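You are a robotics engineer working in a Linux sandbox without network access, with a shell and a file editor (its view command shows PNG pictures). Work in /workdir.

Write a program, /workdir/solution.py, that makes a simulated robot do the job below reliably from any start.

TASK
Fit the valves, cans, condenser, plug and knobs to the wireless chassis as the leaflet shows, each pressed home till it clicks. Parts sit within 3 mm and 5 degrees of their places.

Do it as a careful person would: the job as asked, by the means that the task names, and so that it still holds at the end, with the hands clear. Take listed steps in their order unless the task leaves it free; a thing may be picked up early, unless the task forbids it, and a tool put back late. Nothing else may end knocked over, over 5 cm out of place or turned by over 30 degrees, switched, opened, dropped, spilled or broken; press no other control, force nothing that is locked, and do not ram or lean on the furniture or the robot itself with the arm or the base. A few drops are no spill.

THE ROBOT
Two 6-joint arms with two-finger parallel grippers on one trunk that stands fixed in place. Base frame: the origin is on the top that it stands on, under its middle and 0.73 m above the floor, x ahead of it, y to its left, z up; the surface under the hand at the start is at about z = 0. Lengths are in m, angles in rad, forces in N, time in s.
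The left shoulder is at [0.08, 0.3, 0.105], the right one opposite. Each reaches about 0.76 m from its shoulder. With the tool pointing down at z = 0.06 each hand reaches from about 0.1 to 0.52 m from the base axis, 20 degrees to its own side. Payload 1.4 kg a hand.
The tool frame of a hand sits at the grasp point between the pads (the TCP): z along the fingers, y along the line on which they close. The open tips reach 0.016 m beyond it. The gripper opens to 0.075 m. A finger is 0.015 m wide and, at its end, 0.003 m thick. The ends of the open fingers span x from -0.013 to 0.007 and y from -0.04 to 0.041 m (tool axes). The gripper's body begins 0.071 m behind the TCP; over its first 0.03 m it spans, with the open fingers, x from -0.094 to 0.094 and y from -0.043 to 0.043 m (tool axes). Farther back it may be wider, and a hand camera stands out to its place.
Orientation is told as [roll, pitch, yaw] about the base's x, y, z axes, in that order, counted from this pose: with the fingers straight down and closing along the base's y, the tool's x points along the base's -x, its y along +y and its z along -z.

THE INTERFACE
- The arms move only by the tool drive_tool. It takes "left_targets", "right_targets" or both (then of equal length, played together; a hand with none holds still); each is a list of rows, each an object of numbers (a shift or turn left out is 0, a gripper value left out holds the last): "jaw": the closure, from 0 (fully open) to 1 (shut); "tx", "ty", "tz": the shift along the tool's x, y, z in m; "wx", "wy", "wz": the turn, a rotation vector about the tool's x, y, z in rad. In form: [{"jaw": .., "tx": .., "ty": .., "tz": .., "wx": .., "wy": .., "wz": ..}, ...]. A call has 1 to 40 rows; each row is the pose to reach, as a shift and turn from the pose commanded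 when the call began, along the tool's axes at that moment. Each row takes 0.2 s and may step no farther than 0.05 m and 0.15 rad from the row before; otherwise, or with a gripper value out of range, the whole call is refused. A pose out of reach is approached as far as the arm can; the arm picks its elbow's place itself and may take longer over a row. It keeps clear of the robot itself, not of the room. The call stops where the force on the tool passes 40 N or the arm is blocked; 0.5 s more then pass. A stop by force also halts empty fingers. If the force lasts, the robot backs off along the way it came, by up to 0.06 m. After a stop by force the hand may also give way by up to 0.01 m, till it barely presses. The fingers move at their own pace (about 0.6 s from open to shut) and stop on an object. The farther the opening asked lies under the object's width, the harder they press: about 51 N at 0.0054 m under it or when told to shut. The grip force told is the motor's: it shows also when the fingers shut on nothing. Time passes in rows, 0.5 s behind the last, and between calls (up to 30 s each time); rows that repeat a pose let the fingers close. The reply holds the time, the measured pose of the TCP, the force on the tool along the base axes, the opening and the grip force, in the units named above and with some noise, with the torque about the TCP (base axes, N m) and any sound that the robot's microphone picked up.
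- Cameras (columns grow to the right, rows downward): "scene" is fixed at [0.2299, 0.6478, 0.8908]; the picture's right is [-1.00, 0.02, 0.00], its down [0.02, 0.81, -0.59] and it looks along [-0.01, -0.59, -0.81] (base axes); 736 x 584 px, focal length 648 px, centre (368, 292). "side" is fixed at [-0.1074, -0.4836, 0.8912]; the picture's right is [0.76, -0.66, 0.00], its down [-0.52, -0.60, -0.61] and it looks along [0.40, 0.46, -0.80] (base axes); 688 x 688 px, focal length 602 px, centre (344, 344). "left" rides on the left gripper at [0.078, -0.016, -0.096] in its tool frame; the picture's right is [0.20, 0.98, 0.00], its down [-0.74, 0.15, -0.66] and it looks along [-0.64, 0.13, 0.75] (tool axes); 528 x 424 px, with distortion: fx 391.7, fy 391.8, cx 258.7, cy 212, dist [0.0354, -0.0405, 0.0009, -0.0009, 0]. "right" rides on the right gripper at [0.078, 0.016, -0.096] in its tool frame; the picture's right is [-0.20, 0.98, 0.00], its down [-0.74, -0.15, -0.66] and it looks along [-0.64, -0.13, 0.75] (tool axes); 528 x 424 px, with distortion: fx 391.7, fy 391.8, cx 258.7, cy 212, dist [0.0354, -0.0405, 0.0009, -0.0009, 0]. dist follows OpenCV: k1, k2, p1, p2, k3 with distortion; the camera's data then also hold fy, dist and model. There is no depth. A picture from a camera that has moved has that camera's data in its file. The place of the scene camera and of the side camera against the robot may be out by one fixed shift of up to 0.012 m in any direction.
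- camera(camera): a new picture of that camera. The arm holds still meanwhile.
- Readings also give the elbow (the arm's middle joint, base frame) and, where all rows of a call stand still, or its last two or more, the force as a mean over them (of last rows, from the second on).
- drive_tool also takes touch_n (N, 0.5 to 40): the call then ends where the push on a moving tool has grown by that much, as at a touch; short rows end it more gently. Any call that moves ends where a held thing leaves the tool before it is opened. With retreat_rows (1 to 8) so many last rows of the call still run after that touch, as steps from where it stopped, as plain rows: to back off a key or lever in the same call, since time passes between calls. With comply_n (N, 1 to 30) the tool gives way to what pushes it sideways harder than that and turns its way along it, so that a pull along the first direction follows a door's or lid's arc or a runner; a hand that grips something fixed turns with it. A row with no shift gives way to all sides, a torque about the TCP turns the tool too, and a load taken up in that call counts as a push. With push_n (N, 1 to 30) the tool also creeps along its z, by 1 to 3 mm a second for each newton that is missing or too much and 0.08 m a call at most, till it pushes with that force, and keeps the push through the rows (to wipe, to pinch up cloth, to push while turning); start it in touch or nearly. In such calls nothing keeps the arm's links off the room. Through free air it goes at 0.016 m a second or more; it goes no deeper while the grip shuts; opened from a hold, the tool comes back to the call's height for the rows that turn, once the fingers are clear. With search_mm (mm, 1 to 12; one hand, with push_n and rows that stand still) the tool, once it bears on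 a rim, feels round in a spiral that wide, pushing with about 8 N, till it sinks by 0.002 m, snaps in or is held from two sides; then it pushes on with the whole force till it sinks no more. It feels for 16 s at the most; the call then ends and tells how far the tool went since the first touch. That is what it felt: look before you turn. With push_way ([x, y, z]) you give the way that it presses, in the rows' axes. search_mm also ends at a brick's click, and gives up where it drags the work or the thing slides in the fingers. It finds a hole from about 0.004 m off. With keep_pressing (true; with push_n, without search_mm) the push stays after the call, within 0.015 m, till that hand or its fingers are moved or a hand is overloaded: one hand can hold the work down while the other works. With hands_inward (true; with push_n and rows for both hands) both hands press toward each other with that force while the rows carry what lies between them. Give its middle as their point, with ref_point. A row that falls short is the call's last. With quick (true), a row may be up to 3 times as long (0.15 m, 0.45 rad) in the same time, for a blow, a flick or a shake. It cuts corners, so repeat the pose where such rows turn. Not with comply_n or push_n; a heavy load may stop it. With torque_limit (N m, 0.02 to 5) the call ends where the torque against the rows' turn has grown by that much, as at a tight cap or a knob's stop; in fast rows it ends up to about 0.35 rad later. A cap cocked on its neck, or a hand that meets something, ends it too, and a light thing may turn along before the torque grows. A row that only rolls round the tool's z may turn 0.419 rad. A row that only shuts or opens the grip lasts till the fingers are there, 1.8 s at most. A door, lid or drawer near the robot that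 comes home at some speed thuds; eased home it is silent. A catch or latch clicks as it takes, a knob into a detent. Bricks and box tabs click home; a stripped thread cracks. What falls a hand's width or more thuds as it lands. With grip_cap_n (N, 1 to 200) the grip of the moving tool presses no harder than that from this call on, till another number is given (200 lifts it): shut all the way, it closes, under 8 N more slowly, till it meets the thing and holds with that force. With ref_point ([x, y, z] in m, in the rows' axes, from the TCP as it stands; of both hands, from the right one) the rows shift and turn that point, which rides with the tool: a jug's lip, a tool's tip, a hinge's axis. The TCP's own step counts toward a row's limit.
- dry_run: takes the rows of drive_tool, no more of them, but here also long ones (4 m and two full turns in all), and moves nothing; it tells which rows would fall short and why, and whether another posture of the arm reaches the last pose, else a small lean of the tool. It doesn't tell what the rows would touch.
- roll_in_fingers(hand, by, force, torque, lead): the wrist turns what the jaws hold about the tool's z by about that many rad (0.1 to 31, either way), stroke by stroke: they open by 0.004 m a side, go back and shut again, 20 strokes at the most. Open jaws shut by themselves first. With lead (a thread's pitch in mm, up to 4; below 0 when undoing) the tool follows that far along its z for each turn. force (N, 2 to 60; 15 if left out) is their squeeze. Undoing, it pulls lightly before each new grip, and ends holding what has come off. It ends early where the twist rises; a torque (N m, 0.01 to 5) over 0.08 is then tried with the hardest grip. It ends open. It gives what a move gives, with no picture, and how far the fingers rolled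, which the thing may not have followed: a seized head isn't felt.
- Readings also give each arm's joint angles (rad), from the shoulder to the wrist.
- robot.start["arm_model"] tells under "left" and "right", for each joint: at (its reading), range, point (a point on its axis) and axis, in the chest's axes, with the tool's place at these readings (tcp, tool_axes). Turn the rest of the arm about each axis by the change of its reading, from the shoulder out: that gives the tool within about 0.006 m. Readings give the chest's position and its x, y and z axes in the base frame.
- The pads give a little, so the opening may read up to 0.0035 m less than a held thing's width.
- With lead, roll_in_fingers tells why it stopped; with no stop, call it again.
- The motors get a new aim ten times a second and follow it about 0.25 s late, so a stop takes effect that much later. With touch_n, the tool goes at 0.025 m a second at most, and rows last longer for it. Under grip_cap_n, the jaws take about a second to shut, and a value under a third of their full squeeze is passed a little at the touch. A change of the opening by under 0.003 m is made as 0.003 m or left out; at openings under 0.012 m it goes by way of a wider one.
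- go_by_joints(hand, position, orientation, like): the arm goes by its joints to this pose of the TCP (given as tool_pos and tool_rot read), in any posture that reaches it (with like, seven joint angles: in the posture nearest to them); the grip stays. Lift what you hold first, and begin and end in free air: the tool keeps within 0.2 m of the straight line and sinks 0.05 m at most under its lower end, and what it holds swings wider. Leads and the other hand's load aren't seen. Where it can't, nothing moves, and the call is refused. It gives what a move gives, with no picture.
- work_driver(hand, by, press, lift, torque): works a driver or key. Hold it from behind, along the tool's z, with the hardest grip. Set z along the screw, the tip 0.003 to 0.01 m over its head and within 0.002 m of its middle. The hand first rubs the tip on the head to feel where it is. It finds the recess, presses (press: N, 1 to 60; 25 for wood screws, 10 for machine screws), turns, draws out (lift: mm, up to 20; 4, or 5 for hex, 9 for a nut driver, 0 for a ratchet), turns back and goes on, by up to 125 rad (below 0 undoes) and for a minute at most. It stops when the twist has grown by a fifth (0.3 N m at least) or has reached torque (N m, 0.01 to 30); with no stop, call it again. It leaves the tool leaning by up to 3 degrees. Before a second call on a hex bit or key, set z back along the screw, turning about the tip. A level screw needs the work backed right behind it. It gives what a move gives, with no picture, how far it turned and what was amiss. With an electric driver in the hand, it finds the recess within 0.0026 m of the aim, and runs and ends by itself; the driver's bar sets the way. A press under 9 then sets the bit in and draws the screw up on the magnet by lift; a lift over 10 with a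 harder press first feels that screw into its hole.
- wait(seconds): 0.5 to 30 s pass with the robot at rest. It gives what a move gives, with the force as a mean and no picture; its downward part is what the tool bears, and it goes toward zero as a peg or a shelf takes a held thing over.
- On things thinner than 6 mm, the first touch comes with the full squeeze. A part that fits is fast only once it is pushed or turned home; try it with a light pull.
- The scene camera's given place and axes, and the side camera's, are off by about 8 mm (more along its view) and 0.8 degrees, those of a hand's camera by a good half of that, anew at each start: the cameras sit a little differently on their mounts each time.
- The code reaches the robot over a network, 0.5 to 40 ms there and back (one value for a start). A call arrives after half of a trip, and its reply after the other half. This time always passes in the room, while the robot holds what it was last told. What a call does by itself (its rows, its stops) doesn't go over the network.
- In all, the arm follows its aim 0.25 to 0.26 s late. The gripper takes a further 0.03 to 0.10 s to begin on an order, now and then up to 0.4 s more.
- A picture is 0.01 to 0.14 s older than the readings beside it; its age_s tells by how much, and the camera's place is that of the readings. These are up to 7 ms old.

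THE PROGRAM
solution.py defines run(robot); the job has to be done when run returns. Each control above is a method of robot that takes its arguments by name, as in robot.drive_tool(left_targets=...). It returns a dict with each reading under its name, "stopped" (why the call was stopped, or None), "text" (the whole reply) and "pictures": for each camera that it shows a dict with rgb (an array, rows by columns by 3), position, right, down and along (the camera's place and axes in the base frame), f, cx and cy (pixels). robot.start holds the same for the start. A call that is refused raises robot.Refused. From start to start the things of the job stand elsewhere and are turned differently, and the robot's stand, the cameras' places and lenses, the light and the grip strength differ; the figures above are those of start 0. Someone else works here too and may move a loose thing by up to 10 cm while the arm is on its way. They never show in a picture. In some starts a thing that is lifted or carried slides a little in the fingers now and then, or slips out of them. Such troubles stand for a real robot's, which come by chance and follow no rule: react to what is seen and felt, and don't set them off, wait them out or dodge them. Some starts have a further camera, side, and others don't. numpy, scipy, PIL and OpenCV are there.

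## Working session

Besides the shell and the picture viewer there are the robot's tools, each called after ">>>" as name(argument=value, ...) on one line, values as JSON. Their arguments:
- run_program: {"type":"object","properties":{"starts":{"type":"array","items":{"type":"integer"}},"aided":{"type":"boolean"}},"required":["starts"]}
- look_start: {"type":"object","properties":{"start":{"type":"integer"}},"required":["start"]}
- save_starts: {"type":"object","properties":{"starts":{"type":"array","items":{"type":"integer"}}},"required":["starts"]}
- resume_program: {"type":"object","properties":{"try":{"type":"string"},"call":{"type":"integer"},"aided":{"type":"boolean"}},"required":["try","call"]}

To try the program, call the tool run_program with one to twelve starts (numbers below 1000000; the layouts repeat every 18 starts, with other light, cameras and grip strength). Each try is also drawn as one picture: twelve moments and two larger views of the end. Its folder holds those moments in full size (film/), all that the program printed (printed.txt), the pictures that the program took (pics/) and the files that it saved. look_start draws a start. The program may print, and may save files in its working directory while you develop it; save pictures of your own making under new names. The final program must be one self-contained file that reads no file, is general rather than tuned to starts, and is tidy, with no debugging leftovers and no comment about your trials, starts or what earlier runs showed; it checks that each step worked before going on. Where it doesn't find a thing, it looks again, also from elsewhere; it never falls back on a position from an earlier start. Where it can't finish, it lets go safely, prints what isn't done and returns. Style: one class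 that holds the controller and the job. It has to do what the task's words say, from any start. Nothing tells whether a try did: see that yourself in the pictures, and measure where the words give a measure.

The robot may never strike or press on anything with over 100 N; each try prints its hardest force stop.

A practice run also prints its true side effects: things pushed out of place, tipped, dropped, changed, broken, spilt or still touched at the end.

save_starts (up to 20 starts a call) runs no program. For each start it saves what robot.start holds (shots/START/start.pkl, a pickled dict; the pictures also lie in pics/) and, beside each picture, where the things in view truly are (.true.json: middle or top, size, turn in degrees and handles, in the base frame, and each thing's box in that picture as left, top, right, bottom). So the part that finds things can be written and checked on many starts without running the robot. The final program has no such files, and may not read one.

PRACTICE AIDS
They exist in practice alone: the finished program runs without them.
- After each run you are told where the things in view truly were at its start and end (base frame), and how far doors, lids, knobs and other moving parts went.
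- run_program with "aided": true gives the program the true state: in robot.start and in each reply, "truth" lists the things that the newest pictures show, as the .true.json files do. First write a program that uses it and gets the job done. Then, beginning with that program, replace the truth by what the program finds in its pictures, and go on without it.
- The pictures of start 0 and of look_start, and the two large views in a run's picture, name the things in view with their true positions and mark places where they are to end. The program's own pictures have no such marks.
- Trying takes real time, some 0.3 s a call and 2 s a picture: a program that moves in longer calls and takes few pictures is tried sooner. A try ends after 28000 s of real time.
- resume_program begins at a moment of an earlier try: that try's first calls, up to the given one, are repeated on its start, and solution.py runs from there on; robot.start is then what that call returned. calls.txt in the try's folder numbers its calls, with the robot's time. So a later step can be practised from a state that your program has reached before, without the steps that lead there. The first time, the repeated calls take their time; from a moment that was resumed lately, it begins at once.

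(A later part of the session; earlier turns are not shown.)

>>> run_program(starts=[1,2,3,4,5,7,8,10,12,13], aided=true)

```text
start 1: the program ran to its end; ended at 604 s after 399 calls; force stops 0; side effects: ra plug is still touched; picture: runs/021_start1/film.png
truly, at the start (base frame, m): wireless chassis middle [0.26, 0.02, 0.04], turned -91.0 degrees; red valve middle [0.362, 0.31, 0.025], turned 89.0 degrees; gold valve middle [0.415, 0.228, 0.053], turned -90.0 degrees; grey valve middle [0.415, 0.312, 0.044], turned -90.0 degrees; slim glass valve middle [0.265, 0.228, 0.054], turned -90.0 degrees; fat glass valve middle [0.315, 0.375, 0.02], turned 91.0 degrees; screening can middle [0.415, -0.213, 0.036], turned -90.0 degrees; screening can middle [0.493, -0.335, 0.019], turned -67.0 degrees; blue condenser middle [0.39, -0.342, 0.025], turned 31.0 degrees; brown knob middle [0.263, -0.351, 0.02], turned 10.0 degrees; cream knob middle [0.332, -0.171, 0.017], turned 128.0 degrees; brown knob middle [0.337, -0.278, 0.02], turned -117.0 degrees; black voltage plug middle [0.458, -0.367, 0.014], turned 139.0 degrees; valve board middle [0.34, 0.27, 0.01], turned -90.0 degrees; knob board middle [0.34, -0.275, 0.011], turned -90.0 degrees; checked cloth middle [0.329, 0.478, 0.022], its own corners [[0.297, 0.389, 0.001], [0.413, 0.452, 0.001], [0.427, 0.479, 0.001], [0.192, 0.529, 0.001]], 28% lying open
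truly, at the end (base frame, m): wireless chassis middle [0.26, 0.02, 0.04], turned -91.0 degrees; red valve middle [0.362, 0.31, 0.025], turned 89.0 degrees; gold valve middle [0.415, 0.228, 0.053], turned -90.0 degrees; grey valve middle [0.415, 0.312, 0.044], turned -90.0 degrees; slim glass valve middle [0.265, 0.228, 0.054], turned -90.0 degrees; fat glass valve middle [0.315, 0.375, 0.02], turned 91.0 degrees; screening can middle [0.415, -0.213, 0.036], turned -90.0 degrees; screening can middle [0.492, -0.332, 0.019], turned -66.0 degrees; blue condenser middle [0.39, -0.342, 0.025], turned 31.0 degrees; brown knob middle [0.263, -0.351, 0.02], turned 10.0 degrees; cream knob middle [0.332, -0.171, 0.017], turned 128.0 degrees; brown knob middle [0.337, -0.278, 0.02], turned -117.0 degrees; black voltage plug middle [0.194, -0.085, 0.097], turned 89.0 degrees; knob board middle [0.34, -0.275, 0.011], turned -90.0 degrees; yellow shirt middle [0.318, -0.478, 0.023], its own corners (two of the hem, then the upper outer ends) [[0.221, -0.466, 0.005], [0.403, -0.391, 0.003], [0.36, -0.454, 0.008], [0.323, -0.534, 0.003]], the middle of its top edge [0.293, -0.413, 0.002], 20% lying open; wireless leaflet middle [0.573, -0.051, 0.133], turned -90.0 degrees
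Trouble: the fingers didn't get round the plug.
Trouble: the plug didn't click.
Trouble: the plug didn't click.
Trouble: the plug didn't click.
Trouble: there is no room to put the plug down.
Trouble: there is no room to put the plug down.
gave up

start 2: the program ran to its end; ended at 606 s after 396 calls; force stops 0; side effects: ra plug is still touched; picture: runs/021_start2/film.png
truly, at the start (base frame, m): wireless chassis middle [0.33, 0.005, 0.04], turned -90.0 degrees; red valve middle [0.288, 0.332, 0.025], turned -77.0 degrees; gold valve middle [0.433, 0.232, 0.053], turned -84.0 degrees; grey valve middle [0.424, 0.315, 0.044], turned -84.0 degrees; slim glass valve middle [0.374, 0.19, 0.024], turned 60.0 degrees; fat glass valve middle [0.353, 0.337, 0.03], turned 175.0 degrees; screening can middle [0.388, -0.164, 0.019], turned 91.0 degrees; screening can middle [0.415, -0.275, 0.036], turned -90.0 degrees; blue condenser middle [0.404, -0.327, 0.025], turned 146.0 degrees; brown knob middle [0.22, -0.238, 0.016], turned 47.0 degrees; cream knob middle [0.355, -0.249, 0.02], turned -173.0 degrees; brown knob middle [0.32, -0.306, 0.02], turned -123.0 degrees; black voltage plug middle [0.275, -0.352, 0.017], turned -37.0 degrees; valve board middle [0.354, 0.265, 0.01], turned -84.0 degrees; knob board middle [0.34, -0.275, 0.011], turned -90.0 degrees; checked cloth middle [0.329, 0.477, 0.022], its own corners [[0.297, 0.388, 0.001], [0.413, 0.452, 0.001], [0.427, 0.48, 0.001], [0.192, 0.529, 0.001]], 28% lying open
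truly, at the end (base frame, m): wireless chassis middle [0.33, 0.005, 0.04], turned -90.0 degrees; red valve middle [0.288, 0.332, 0.025], turned -77.0 degrees; gold valve middle [0.433, 0.232, 0.053], turned -84.0 degrees; grey valve middle [0.424, 0.315, 0.044], turned -84.0 degrees; slim glass valve middle [0.374, 0.19, 0.024], turned 60.0 degrees; fat glass valve middle [0.353, 0.337, 0.03], turned 175.0 degrees; screening can middle [0.388, -0.164, 0.019], turned 91.0 degrees; screening can middle [0.415, -0.275, 0.036], turned -90.0 degrees; blue condenser middle [0.402, -0.326, 0.025], turned 154.0 degrees; brown knob middle [0.22, -0.238, 0.015], turned 48.0 degrees; cream knob middle [0.355, -0.249, 0.02], turned -173.0 degrees; brown knob middle [0.32, -0.306, 0.02], turned -123.0 degrees; black voltage plug middle [0.264, -0.104, 0.096], turned 90.0 degrees; knob board middle [0.34, -0.275, 0.011], turned -90.0 degrees; yellow shirt middle [0.317, -0.479, 0.024], its own corners (two of the hem, then the upper outer ends) [[0.221, -0.466, 0.005], [0.403, -0.391, 0.003], [0.36, -0.454, 0.008], [0.323, -0.534, 0.003]], the middle of its top edge [0.293, -0.413, 0.001], 20% lying open; wireless leaflet middle [0.596, -0.023, 0.133], turned -93.0 degrees
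Trouble: the plug didn't click.
Trouble: the plug didn't click.
Trouble: stopped in row 1 (left hand): the arm was blocked; the commanded pose is now the measured one.
Trouble: stopped in row 1 (left hand): the arm was blocked; the commanded pose is now the measured one.
Trouble: there is no room to put the plug down.
Trouble: there is no room to put the plug down.
gave up

start 3: the program ran to its end; ended at 560 s after 361 calls; force stops 0; side effects: ra plug is still touched; picture: runs/021_start3/film.png
truly, at the start (base frame, m): wireless chassis middle [0.31, 0.01, 0.04], turned 153.0 degrees; red valve middle [0.204, 0.354, 0.015], turned 120.0 degrees; gold valve middle [0.415, 0.228, 0.053], turned -90.0 degrees; grey valve middle [0.415, 0.312, 0.044], turned -90.0 degrees; slim glass valve middle [0.308, 0.193, 0.025], turned 101.0 degrees; fat glass valve middle [0.34, 0.27, 0.05], turned -90.0 degrees; screening can middle [0.426, -0.183, 0.029], turned -38.0 degrees; screening can middle [0.392, -0.295, 0.029], turned -34.0 degrees; blue condenser middle [0.475, -0.33, 0.02], turned 1.0 degrees; brown knob middle [0.265, -0.225, 0.02], turned -90.0 degrees; cream knob middle [0.33, -0.186, 0.02], turned 26.0 degrees; brown knob middle [0.253, -0.29, 0.02], turned 88.0 degrees; black voltage plug middle [0.272, -0.173, 0.01], turned 180.0 degrees; valve board middle [0.34, 0.27, 0.01], turned -90.0 degrees; knob board middle [0.34, -0.275, 0.011], turned -90.0 degrees; checked cloth middle [0.329, 0.477, 0.022], its own corners [[0.297, 0.388, 0.001], [0.413, 0.452, 0.001], [0.427, 0.48, 0.001], [0.192, 0.529, 0.001]], 28% lying open
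truly, at the end (base frame, m): wireless chassis middle [0.31, 0.01, 0.04], turned 153.0 degrees; red valve middle [0.204, 0.354, 0.015], turned 120.0 degrees; gold valve middle [0.415, 0.228, 0.053], turned -90.0 degrees; grey valve middle [0.415, 0.312, 0.044], turned -90.0 degrees; slim glass valve middle [0.308, 0.193, 0.025], turned 101.0 degrees; fat glass valve middle [0.34, 0.27, 0.05], turned -90.0 degrees; screening can middle [0.428, -0.187, 0.029], turned -57.0 degrees; screening can middle [0.36, -0.241, 0.029], turned 33.0 degrees; blue condenser middle [0.475, -0.33, 0.02], turned 2.0 degrees; brown knob middle [0.265, -0.225, 0.02], turned -90.0 degrees; cream knob middle [0.33, -0.186, 0.02], turned 26.0 degrees; brown knob middle [0.253, -0.29, 0.02], turned 88.0 degrees; black voltage plug middle [0.226, 0.124, 0.098], turned 154.0 degrees; valve board middle [0.34, 0.27, 0.01], turned -90.0 degrees; yellow shirt middle [0.317, -0.479, 0.024], its own corners (two of the hem, then the upper outer ends) [[0.221, -0.466, 0.005], [0.403, -0.391, 0.003], [0.36, -0.454, 0.008], [0.323, -0.534, 0.003]], the middle of its top edge [0.293, -0.413, 0.001], 20% lying open; knob board middle [0.34, -0.275, 0.011], turned -90.0 degrees
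Trouble: the plug didn't click.
Trouble: the plug didn't click.
Trouble: the plug didn't click.
Trouble: there is no room to put the plug down.
Trouble: there is no room to put the plug down.
Trouble: there is no room to put the plug down.
gave up

start 4: the program ran to its end; ended at 688 s after 403 calls; force stops 0; side effects: none; picture: runs/021_start4/film.png
truly, at the start (base frame, m): wireless chassis middle [0.296, 0.018, 0.04], turned 13.0 degrees; red valve middle [0.414, 0.385, 0.016], turned 111.0 degrees; gold valve middle [0.431, 0.241, 0.053], turned -88.0 degrees; grey valve middle [0.333, 0.348, 0.025], turned -73.0 degrees; slim glass valve middle [0.198, 0.319, 0.014], turned 175.0 degrees; fat glass valve middle [0.382, 0.213, 0.03], turned 41.0 degrees; screening can middle [0.324, -0.202, 0.029], turned -109.0 degrees; screening can middle [0.463, -0.331, 0.025], turned 37.0 degrees; blue condenser middle [0.475, -0.271, 0.02], turned -32.0 degrees; brown knob middle [0.447, -0.204, 0.02], turned 139.0 degrees; cream knob middle [0.34, -0.255, 0.02], turned -90.0 degrees; brown knob middle [0.294, -0.333, 0.02], turned -27.0 degrees; black voltage plug middle [0.24, -0.217, 0.017], turned 61.0 degrees; valve board middle [0.355, 0.28, 0.01], turned -88.0 degrees; knob board middle [0.34, -0.275, 0.011], turned -90.0 degrees; checked cloth middle [0.329, 0.477, 0.022], its own corners [[0.297, 0.388, 0.001], [0.412, 0.454, 0.001], [0.427, 0.48, 0.001], [0.192, 0.529, 0.001]], 28% lying open
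truly, at the end (base frame, m): wireless chassis middle [0.296, 0.018, 0.04], turned 13.0 degrees; red valve middle [0.414, 0.385, 0.016], turned 111.0 degrees; gold valve middle [0.431, 0.241, 0.053], turned -88.0 degrees; grey valve middle [0.333, 0.348, 0.025], turned -73.0 degrees; slim glass valve middle [0.198, 0.319, 0.014], turned 175.0 degrees; fat glass valve middle [0.414, 0.044, 0.082], turned 67.0 degrees; screening can middle [0.325, -0.202, 0.029], turned -110.0 degrees; screening can middle [0.463, -0.331, 0.025], turned 37.0 degrees; blue condenser middle [0.475, -0.271, 0.02], turned -32.0 degrees; brown knob middle [0.203, -0.069, 0.056], turned 179.0 degrees; cream knob middle [0.34, -0.255, 0.02], turned -90.0 degrees; brown knob middle [0.294, -0.333, 0.02], turned -27.0 degrees; black voltage plug middle [0.422, -0.019, 0.057], turned -167.0 degrees; yellow shirt middle [0.317, -0.479, 0.024], its own corners (two of the hem, then the upper outer ends) [[0.221, -0.466, 0.005], [0.403, -0.391, 0.003], [0.36, -0.454, 0.008], [0.323, -0.534, 0.003]], the middle of its top edge [0.293, -0.413, 0.001], 20% lying open; checked cloth middle [0.329, 0.477, 0.022], its own corners [[0.297, 0.388, 0.001], [0.412, 0.454, 0.001], [0.427, 0.48, 0.001], [0.192, 0.529, 0.001]], 28% lying open; knob board middle [0.34, -0.275, 0.011], turned -90.0 degrees
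Trouble: the brown knob didn't click.
Trouble: the brown knob didn't click.
All parts are fitted.

start 5: the program ran to its end; ended at 906 s after 633 calls; force stops 0; side effects: ra plug is still touched; picture: runs/021_start5/film.png
truly, at the start (base frame, m): wireless chassis middle [0.308, -0.033, 0.04], turned -169.0 degrees; red valve middle [0.304, 0.392, 0.016], turned 93.0 degrees; gold valve middle [0.387, 0.388, 0.016], turned -101.0 degrees; grey valve middle [0.436, 0.268, 0.044], turned -103.0 degrees; slim glass valve middle [0.237, 0.207, 0.024], turned -19.0 degrees; fat glass valve middle [0.309, 0.183, 0.03], turned -11.0 degrees; screening can middle [0.415, -0.213, 0.036], turned -90.0 degrees; screening can middle [0.471, -0.234, 0.019], turned 94.0 degrees; blue condenser middle [0.431, -0.334, 0.025], turned 38.0 degrees; brown knob middle [0.275, -0.183, 0.02], turned 93.0 degrees; cream knob middle [0.34, -0.255, 0.02], turned -90.0 degrees; brown knob middle [0.263, -0.272, 0.02], turned -143.0 degrees; black voltage plug middle [0.242, -0.358, 0.017], turned 179.0 degrees; valve board middle [0.354, 0.244, 0.01], turned -103.0 degrees; knob board middle [0.34, -0.275, 0.011], turned -90.0 degrees; checked cloth middle [0.329, 0.478, 0.022], its own corners [[0.297, 0.388, 0.001], [0.413, 0.452, 0.001], [0.427, 0.48, 0.001], [0.192, 0.529, 0.001]], 28% lying open
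truly, at the end (base frame, m): wireless chassis middle [0.308, -0.033, 0.04], turned -169.0 degrees; red valve middle [0.426, -0.011, 0.081], turned -78.0 degrees; gold valve middle [0.382, 0.36, 0.017], turned 79.0 degrees; grey valve middle [0.436, 0.268, 0.044], turned -103.0 degrees; slim glass valve middle [0.237, 0.207, 0.024], turned -19.0 degrees; fat glass valve middle [0.309, 0.183, 0.03], turned -11.0 degrees; screening can middle [0.415, -0.213, 0.036], turned -90.0 degrees; screening can middle [0.471, -0.234, 0.019], turned 94.0 degrees; blue condenser middle [0.429, -0.332, 0.025], turned 121.0 degrees; brown knob middle [0.275, -0.183, 0.02], turned 93.0 degrees; cream knob middle [0.34, -0.255, 0.02], turned -90.0 degrees; brown knob middle [0.263, -0.272, 0.02], turned -143.0 degrees; black voltage plug middle [0.189, 0.01, 0.097], turned 12.0 degrees; valve board middle [0.354, 0.244, 0.01], turned -103.0 degrees; yellow shirt middle [0.317, -0.479, 0.024], its own corners (two of the hem, then the upper outer ends) [[0.221, -0.466, 0.005], [0.403, -0.391, 0.003], [0.36, -0.454, 0.009], [0.323, -0.534, 0.003]], the middle of its top edge [0.293, -0.413, 0.001], 20% lying open; knob board middle [0.34, -0.275, 0.011], turned -90.0 degrees
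Trouble: stopped in row 3 (right hand): the arm was blocked; the commanded pose is now the measured one.
Trouble: the plug didn't click.
Trouble: the plug didn't click.
Trouble: the plug didn't click.
Trouble: the plug didn't click.
Trouble: the plug didn't click.
gave up

start 7: the program ran to its end; ended at 1036 s after 733 calls; force stops 0; side effects: ra plug is still touched; picture: runs/021_start7/film.png
truly, at the start (base frame, m): wireless chassis middle [0.308, -0.009, 0.04], turned -165.0 degrees; red valve middle [0.352, 0.317, 0.025], turned -99.0 degrees; gold valve middle [0.41, 0.236, 0.053], turned -90.0 degrees; grey valve middle [0.41, 0.32, 0.044], turned -90.0 degrees; slim glass valve middle [0.303, 0.217, 0.024], turned -3.0 degrees; fat glass valve middle [0.229, 0.252, 0.03], turned -26.0 degrees; screening can middle [0.419, -0.182, 0.028], turned 135.0 degrees; screening can middle [0.418, -0.329, 0.029], turned 179.0 degrees; blue condenser middle [0.477, -0.34, 0.02], turned -49.0 degrees; brown knob middle [0.219, -0.261, 0.015], turned 85.0 degrees; cream knob middle [0.303, -0.19, 0.02], turned 159.0 degrees; brown knob middle [0.265, -0.305, 0.02], turned -90.0 degrees; black voltage plug middle [0.374, -0.337, 0.017], turned -172.0 degrees; valve board middle [0.335, 0.278, 0.01], turned -90.0 degrees; knob board middle [0.34, -0.275, 0.011], turned -90.0 degrees; checked cloth middle [0.329, 0.477, 0.022], its own corners [[0.297, 0.388, 0.001], [0.413, 0.452, 0.001], [0.427, 0.48, 0.001], [0.192, 0.529, 0.001]], 28% lying open
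truly, at the end (base frame, m): wireless chassis middle [0.308, -0.009, 0.04], turned -165.0 degrees; red valve middle [0.352, 0.317, 0.025], turned -99.0 degrees; gold valve middle [0.41, 0.236, 0.053], turned -90.0 degrees; grey valve middle [0.41, 0.32, 0.044], turned -90.0 degrees; slim glass valve middle [0.25, -0.024, 0.086], turned -87.0 degrees; fat glass valve middle [0.229, 0.252, 0.03], turned -26.0 degrees; screening can middle [0.419, -0.182, 0.028], turned 135.0 degrees; screening can middle [0.435, -0.04, 0.066], turned -152.0 degrees; blue condenser middle [0.477, -0.34, 0.02], turned -49.0 degrees; brown knob middle [0.219, -0.261, 0.015], turned 85.0 degrees; cream knob middle [0.303, -0.19, 0.02], turned 159.0 degrees; brown knob middle [0.265, -0.305, 0.02], turned -90.0 degrees; black voltage plug middle [0.185, 0.026, 0.099], turned 16.0 degrees; valve board middle [0.335, 0.278, 0.01], turned -90.0 degrees; yellow shirt middle [0.317, -0.479, 0.024], its own corners (two of the hem, then the upper outer ends) [[0.221, -0.466, 0.005], [0.403, -0.391, 0.003], [0.36, -0.454, 0.008], [0.323, -0.534, 0.003]], the middle of its top edge [0.293, -0.413, 0.001], 20% lying open; knob board middle [0.34, -0.275, 0.011], turned -90.0 degrees
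Trouble: the plug didn't click.
Trouble: the plug didn't click.
Trouble: the plug didn't click.
Trouble: the plug didn't click.
Trouble: the plug didn't click.
Trouble: the plug didn't click.
gave up

start 8: the program ran to its end; ended at 736 s after 500 calls; force stops 0; side effects: ra plug is still touched; picture: runs/021_start8/film.png
truly, at the start (base frame, m): wireless chassis middle [0.33, 0.055, 0.04], turned -90.0 degrees; red valve middle [0.559, 0.386, 0.016], turned 9.0 degrees; gold valve middle [0.343, 0.259, 0.027], turned 160.0 degrees; grey valve middle [0.37, 0.384, 0.025], turned 101.0 degrees; slim glass valve middle [0.419, 0.32, 0.025], turned -63.0 degrees; fat glass valve middle [0.34, 0.332, 0.05], turned -98.0 degrees; screening can middle [0.415, -0.147, 0.029], turned 23.0 degrees; screening can middle [0.391, -0.23, 0.029], turned 38.0 degrees; blue condenser middle [0.503, -0.301, 0.015], turned -37.0 degrees; brown knob middle [0.235, -0.203, 0.02], turned 16.0 degrees; cream knob middle [0.325, -0.18, 0.02], turned -79.0 degrees; brown knob middle [0.25, -0.276, 0.02], turned 163.0 degrees; black voltage plug middle [0.34, -0.285, 0.026], turned -90.0 degrees; valve board middle [0.34, 0.332, 0.01], turned -98.0 degrees; knob board middle [0.34, -0.225, 0.011], turned -90.0 degrees; yellow shirt middle [0.317, -0.429, 0.024], its own corners (two of the hem, then the upper outer ends) [[0.221, -0.416, 0.005], [0.403, -0.341, 0.003], [0.36, -0.404, 0.008], [0.323, -0.484, 0.003]], the middle of its top edge [0.293, -0.363, 0.001], 20% lying open
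truly, at the end (base frame, m): wireless chassis middle [0.33, 0.055, 0.04], turned -90.0 degrees; red valve middle [0.331, 0.176, 0.081], turned 55.0 degrees; gold valve middle [0.343, 0.259, 0.027], turned 160.0 degrees; grey valve middle [0.37, 0.384, 0.025], turned 101.0 degrees; slim glass valve middle [0.419, 0.32, 0.025], turned -63.0 degrees; fat glass valve middle [0.34, 0.332, 0.05], turned -98.0 degrees; screening can middle [0.415, -0.148, 0.029], turned 111.0 degrees; screening can middle [0.391, -0.23, 0.029], turned 126.0 degrees; blue condenser middle [0.503, -0.301, 0.015], turned -37.0 degrees; brown knob middle [0.235, -0.203, 0.02], turned 16.0 degrees; cream knob middle [0.325, -0.18, 0.02], turned -79.0 degrees; brown knob middle [0.25, -0.276, 0.02], turned 163.0 degrees; black voltage plug middle [0.266, -0.066, 0.099], turned 89.0 degrees; knob board middle [0.34, -0.225, 0.011], turned -90.0 degrees; checked cloth middle [0.329, 0.527, 0.022], its own corners [[0.297, 0.438, 0.001], [0.413, 0.502, 0.001], [0.427, 0.53, 0.001], [0.192, 0.579, 0.001]], 28% lying open; valve board middle [0.34, 0.332, 0.01], turned -98.0 degrees
Trouble: the plug didn't click.
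Trouble: the plug didn't click.
Trouble: the plug didn't click.
Trouble: the plug didn't click.
Trouble: there is no room to put the plug down.
Trouble: there is no room to put the plug down.
gave up

start 10: the program ran to its end; ended at 780 s after 499 calls; force stops 0; side effects: ra plug is still touched; picture: runs/021_start10/film.png
truly, at the start (base frame, m): wireless chassis middle [0.274, 0.106, 0.04], turned -93.0 degrees; red valve middle [0.273, 0.275, 0.016], turned -90.0 degrees; gold valve middle [0.32, 0.468, 0.021], turned 69.0 degrees; grey valve middle [0.415, 0.412, 0.044], turned -90.0 degrees; slim glass valve middle [0.218, 0.385, 0.021], turned 98.0 degrees; fat glass valve middle [0.357, 0.339, 0.03], turned 103.0 degrees; screening can middle [0.321, -0.098, 0.029], turned 126.0 degrees; screening can middle [0.444, -0.181, 0.029], turned 141.0 degrees; blue condenser middle [0.378, -0.236, 0.025], turned 174.0 degrees; brown knob middle [0.24, -0.093, 0.02], turned 162.0 degrees; cream knob middle [0.391, -0.106, 0.02], turned 139.0 degrees; brown knob middle [0.285, -0.222, 0.02], turned 139.0 degrees; black voltage plug middle [0.297, -0.265, 0.017], turned -5.0 degrees; valve board middle [0.34, 0.37, 0.01], turned -90.0 degrees; yellow shirt middle [0.317, -0.379, 0.024], its own corners (two of the hem, then the upper outer ends) [[0.221, -0.366, 0.005], [0.403, -0.291, 0.003], [0.36, -0.354, 0.008], [0.323, -0.434, 0.003]], the middle of its top edge [0.293, -0.313, 0.001], 20% lying open; knob board middle [0.34, -0.175, 0.011], turned -90.0 degrees
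truly, at the end (base frame, m): wireless chassis middle [0.274, 0.106, 0.04], turned -94.0 degrees; red valve middle [0.282, 0.228, 0.082], turned 177.0 degrees; gold valve middle [0.32, 0.468, 0.021], turned 61.0 degrees; grey valve middle [0.415, 0.412, 0.044], turned -90.0 degrees; slim glass valve middle [0.218, 0.385, 0.021], turned 98.0 degrees; fat glass valve middle [0.357, 0.339, 0.03], turned 103.0 degrees; screening can middle [0.318, -0.093, 0.029], turned 124.0 degrees; screening can middle [0.441, -0.178, 0.029], turned 134.0 degrees; blue condenser middle [0.375, -0.236, 0.025], turned 174.0 degrees; brown knob middle [0.24, -0.093, 0.02], turned 162.0 degrees; cream knob middle [0.391, -0.106, 0.02], turned 139.0 degrees; brown knob middle [0.285, -0.222, 0.02], turned 139.0 degrees; black voltage plug middle [0.202, 0.002, 0.08], turned -93.0 degrees; knob board middle [0.34, -0.175, 0.011], turned -90.0 degrees; yellow shirt middle [0.317, -0.379, 0.024], its own corners (two of the hem, then the upper outer ends) [[0.221, -0.366, 0.005], [0.403, -0.291, 0.003], [0.36, -0.354, 0.008], [0.323, -0.434, 0.003]], the middle of its top edge [0.293, -0.313, 0.001], 20% lying open; wireless leaflet middle [0.591, 0.09, 0.133], turned -90.0 degrees
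Trouble: stopped in row 3 (right hand): the arm was blocked; the commanded pose is now the measured one.
Trouble: stopped in row 3 (right hand): the arm was blocked; the commanded pose is now the measured one.
Trouble: stopped in row 3 (right hand): the arm was blocked; the commanded pose is now the measured one.
Trouble: stopped in row 3 (right hand): the arm was blocked; the commanded pose is now the measured one.
Trouble: the fingers didn't get round the plug.
Trouble: the plug didn't click.
gave up

start 12: the program ran to its end; ended at 543 s after 308 calls; force stops 0; side effects: ra plug is still touched; picture: runs/021_start12/film.png
truly, at the start (base frame, m): wireless chassis middle [0.271, -0.046, 0.04], turned -158.0 degrees; red valve middle [0.457, 0.343, 0.016], turned 48.0 degrees; gold valve middle [0.415, 0.178, 0.053], turned -90.0 degrees; grey valve middle [0.176, 0.148, 0.015], turned 16.0 degrees; slim glass valve middle [0.338, 0.306, 0.023], turned 45.0 degrees; fat glass valve middle [0.355, 0.157, 0.03], turned -34.0 degrees; screening can middle [0.415, -0.263, 0.036], turned -90.0 degrees; screening can middle [0.415, -0.325, 0.036], turned -90.0 degrees; blue condenser middle [0.512, -0.239, 0.015], turned -115.0 degrees; brown knob middle [0.237, -0.388, 0.02], turned 88.0 degrees; cream knob middle [0.34, -0.305, 0.02], turned -90.0 degrees; brown knob middle [0.288, -0.328, 0.02], turned 118.0 degrees; black voltage plug middle [0.364, -0.22, 0.013], turned -89.0 degrees; knob board middle [0.34, -0.325, 0.011], turned -90.0 degrees; valve board middle [0.34, 0.22, 0.01], turned -90.0 degrees; checked cloth middle [0.329, 0.427, 0.022], its own corners [[0.297, 0.338, 0.001], [0.413, 0.402, 0.001], [0.427, 0.43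, 0.001], [0.192, 0.479, 0.001]], 28% lying open
truly, at the end (base frame, m): wireless chassis middle [0.271, -0.046, 0.04], turned -158.0 degrees; red valve middle [0.457, 0.343, 0.016], turned 48.0 degrees; gold valve middle [0.415, 0.178, 0.053], turned -90.0 degrees; grey valve middle [0.176, 0.148, 0.015], turned 16.0 degrees; slim glass valve middle [0.338, 0.306, 0.023], turned 45.0 degrees; fat glass valve middle [0.355, 0.157, 0.03], turned -34.0 degrees; screening can middle [0.415, -0.263, 0.036], turned -90.0 degrees; screening can middle [0.415, -0.325, 0.036], turned -90.0 degrees; blue condenser middle [0.272, -0.114, 0.07], turned -164.0 degrees; brown knob middle [0.237, -0.388, 0.02], turned 88.0 degrees; cream knob middle [0.34, -0.305, 0.02], turned -90.0 degrees; brown knob middle [0.288, -0.328, 0.02], turned 118.0 degrees; black voltage plug middle [0.142, -0.032, 0.136], turned 21.0 degrees; checked cloth middle [0.329, 0.427, 0.022], its own corners [[0.297, 0.338, 0.001], [0.413, 0.402, 0.001], [0.427, 0.43, 0.001], [0.192, 0.479, 0.001]], 28% lying open; valve board middle [0.34, 0.22, 0.01], turned -90.0 degrees; knob board middle [0.34, -0.325, 0.011], turned -90.0 degrees
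Trouble: the plug didn't click.
Trouble: there is no room to put the plug down.
Trouble: there is no room to put the plug down.
Trouble: there is no room to put the plug down.
Trouble: there is no room to put the plug down.
Trouble: there is no room to put the plug down.
gave up

start 13: the program ran to its end; ended at 577 s after 358 calls; force stops 0; side effects: ra plug is still touched; picture: runs/021_start13/film.png
truly, at the start (base frame, m): wireless chassis middle [0.282, 0.056, 0.04], turned -141.0 degrees; red valve middle [0.355, 0.358, 0.026], turned -143.0 degrees; gold valve middle [0.415, 0.278, 0.053], turned -90.0 degrees; grey valve middle [0.469, 0.341, 0.02], turned -49.0 degrees; slim glass valve middle [0.239, 0.261, 0.024], turned 24.0 degrees; fat glass valve middle [0.364, 0.261, 0.03], turned -9.0 degrees; screening can middle [0.415, -0.163, 0.036], turned -90.0 degrees; screening can middle [0.401, -0.237, 0.029], turned -111.0 degrees; blue condenser middle [0.473, -0.215, 0.02], turned 67.0 degrees; brown knob middle [0.22, -0.225, 0.015], turned -130.0 degrees; cream knob middle [0.34, -0.205, 0.02], turned -90.0 degrees; brown knob middle [0.282, -0.229, 0.02], turned -104.0 degrees; black voltage plug middle [0.363, -0.163, 0.017], turned 180.0 degrees; valve board middle [0.34, 0.32, 0.01], turned -90.0 degrees; knob board middle [0.34, -0.225, 0.011], turned -90.0 degrees; yellow shirt middle [0.317, -0.429, 0.024], its own corners (two of the hem, then the upper outer ends) [[0.221, -0.416, 0.005], [0.403, -0.341, 0.003], [0.36, -0.404, 0.008], [0.323, -0.484, 0.003]], the middle of its top edge [0.293, -0.363, 0.001], 20% lying open
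truly, at the end (base frame, m): wireless chassis middle [0.282, 0.056, 0.04], turned -141.0 degrees; red valve middle [0.355, 0.358, 0.026], turned -143.0 degrees; gold valve middle [0.415, 0.278, 0.053], turned -90.0 degrees; grey valve middle [0.469, 0.341, 0.02], turned -49.0 degrees; slim glass valve middle [0.239, 0.261, 0.024], turned 24.0 degrees; fat glass valve middle [0.364, 0.261, 0.03], turned -9.0 degrees; screening can middle [0.415, -0.163, 0.036], turned -90.0 degrees; screening can middle [0.398, -0.237, 0.029], turned -171.0 degrees; blue condenser middle [0.473, -0.216, 0.02], turned 54.0 degrees; brown knob middle [0.22, -0.225, 0.015], turned -130.0 degrees; cream knob middle [0.34, -0.205, 0.02], turned -90.0 degrees; brown knob middle [0.282, -0.229, 0.02], turned -104.0 degrees; black voltage plug middle [0.157, 0.039, 0.097], turned 37.0 degrees; yellow shirt middle [0.317, -0.429, 0.024], its own corners (two of the hem, then the upper outer ends) [[0.221, -0.416, 0.005], [0.403, -0.341, 0.003], [0.36, -0.404, 0.008], [0.323, -0.484, 0.003]], the middle of its top edge [0.293, -0.363, 0.001], 20% lying open; knob board middle [0.34, -0.225, 0.011], turned -90.0 degrees; valve board middle [0.34, 0.32, 0.01], turned -90.0 degrees
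Trouble: the plug didn't click.
Trouble: the plug didn't click.
Trouble: the plug didn't click.
Trouble: there is no room to put the plug down.
Trouble: there is no room to put the plug down.
Trouble: there is no room to put the plug down.
gave up
```

```bash
cd /workdir; ls; wc -l src/*.py lab/*.py; cat /tmp/mon.txt | head -20
```

```text
build.sh
core.py
devlib.py
kin.py
kin0.py
lab
off
pics
rec.py
runs
shots
solution.py
src
start0
tmp
tools_m.py
vis0.py
   431 src/a_base.py
   177 src/b_vision.py
   153 src/b_wfind.py
    87 src/b_xgrips.py
   305 src/c_motion.py
   359 src/d_scene.py
   126 src/e_plan.py
   271 src/f_job.py
     4 src/z_run.py
   306 lab/a_base_old.py
    33 lab/dev.py
    92 lab/j1.py
   113 lab/lab.py
    35 lab/mock.py
     2 lab/o1.py
    26 lab/s1.py
    15 lab/t1.py
    36 lab/t2.py
    33 lab/t3.py
    54 lab/t4.py
    46 lab/t5.py
    30 lab/t6.py
  2734 total
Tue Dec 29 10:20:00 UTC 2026
Mem:            3984         312        3718          13         155        3671
 10:20:01 up  4:46,  0 users,  load average: 0.05, 0.07, 0.14
USER       PID %CPU %MEM    VSZ   RSS TTY      STAT START   TIME COMMAND
root      2568  0.2  0.0      0     0 ?        I    07:06   0:34 [kdamond.0]
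root         1  0.2  0.3  65972 13668 ?        S<Ll 05:33   0:41 /process_api --firecracker-init --addr 0.0.0.0:2024 --max-ws-buffer-size 32768 --block-local-co
019_start0
020_start0
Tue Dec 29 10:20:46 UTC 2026
Mem:            3984        1497        2363          13         347        2487
 10:20:46 up  4:46,  0 users,  load average: 1.44, 0.43, 0.26
USER       PID %CPU %MEM    VSZ   RSS TTY      STAT START   TIME COMMAND
021_start7
021_start8
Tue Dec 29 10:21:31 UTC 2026
Mem:            3984        1679        2148          13         380        2305
```

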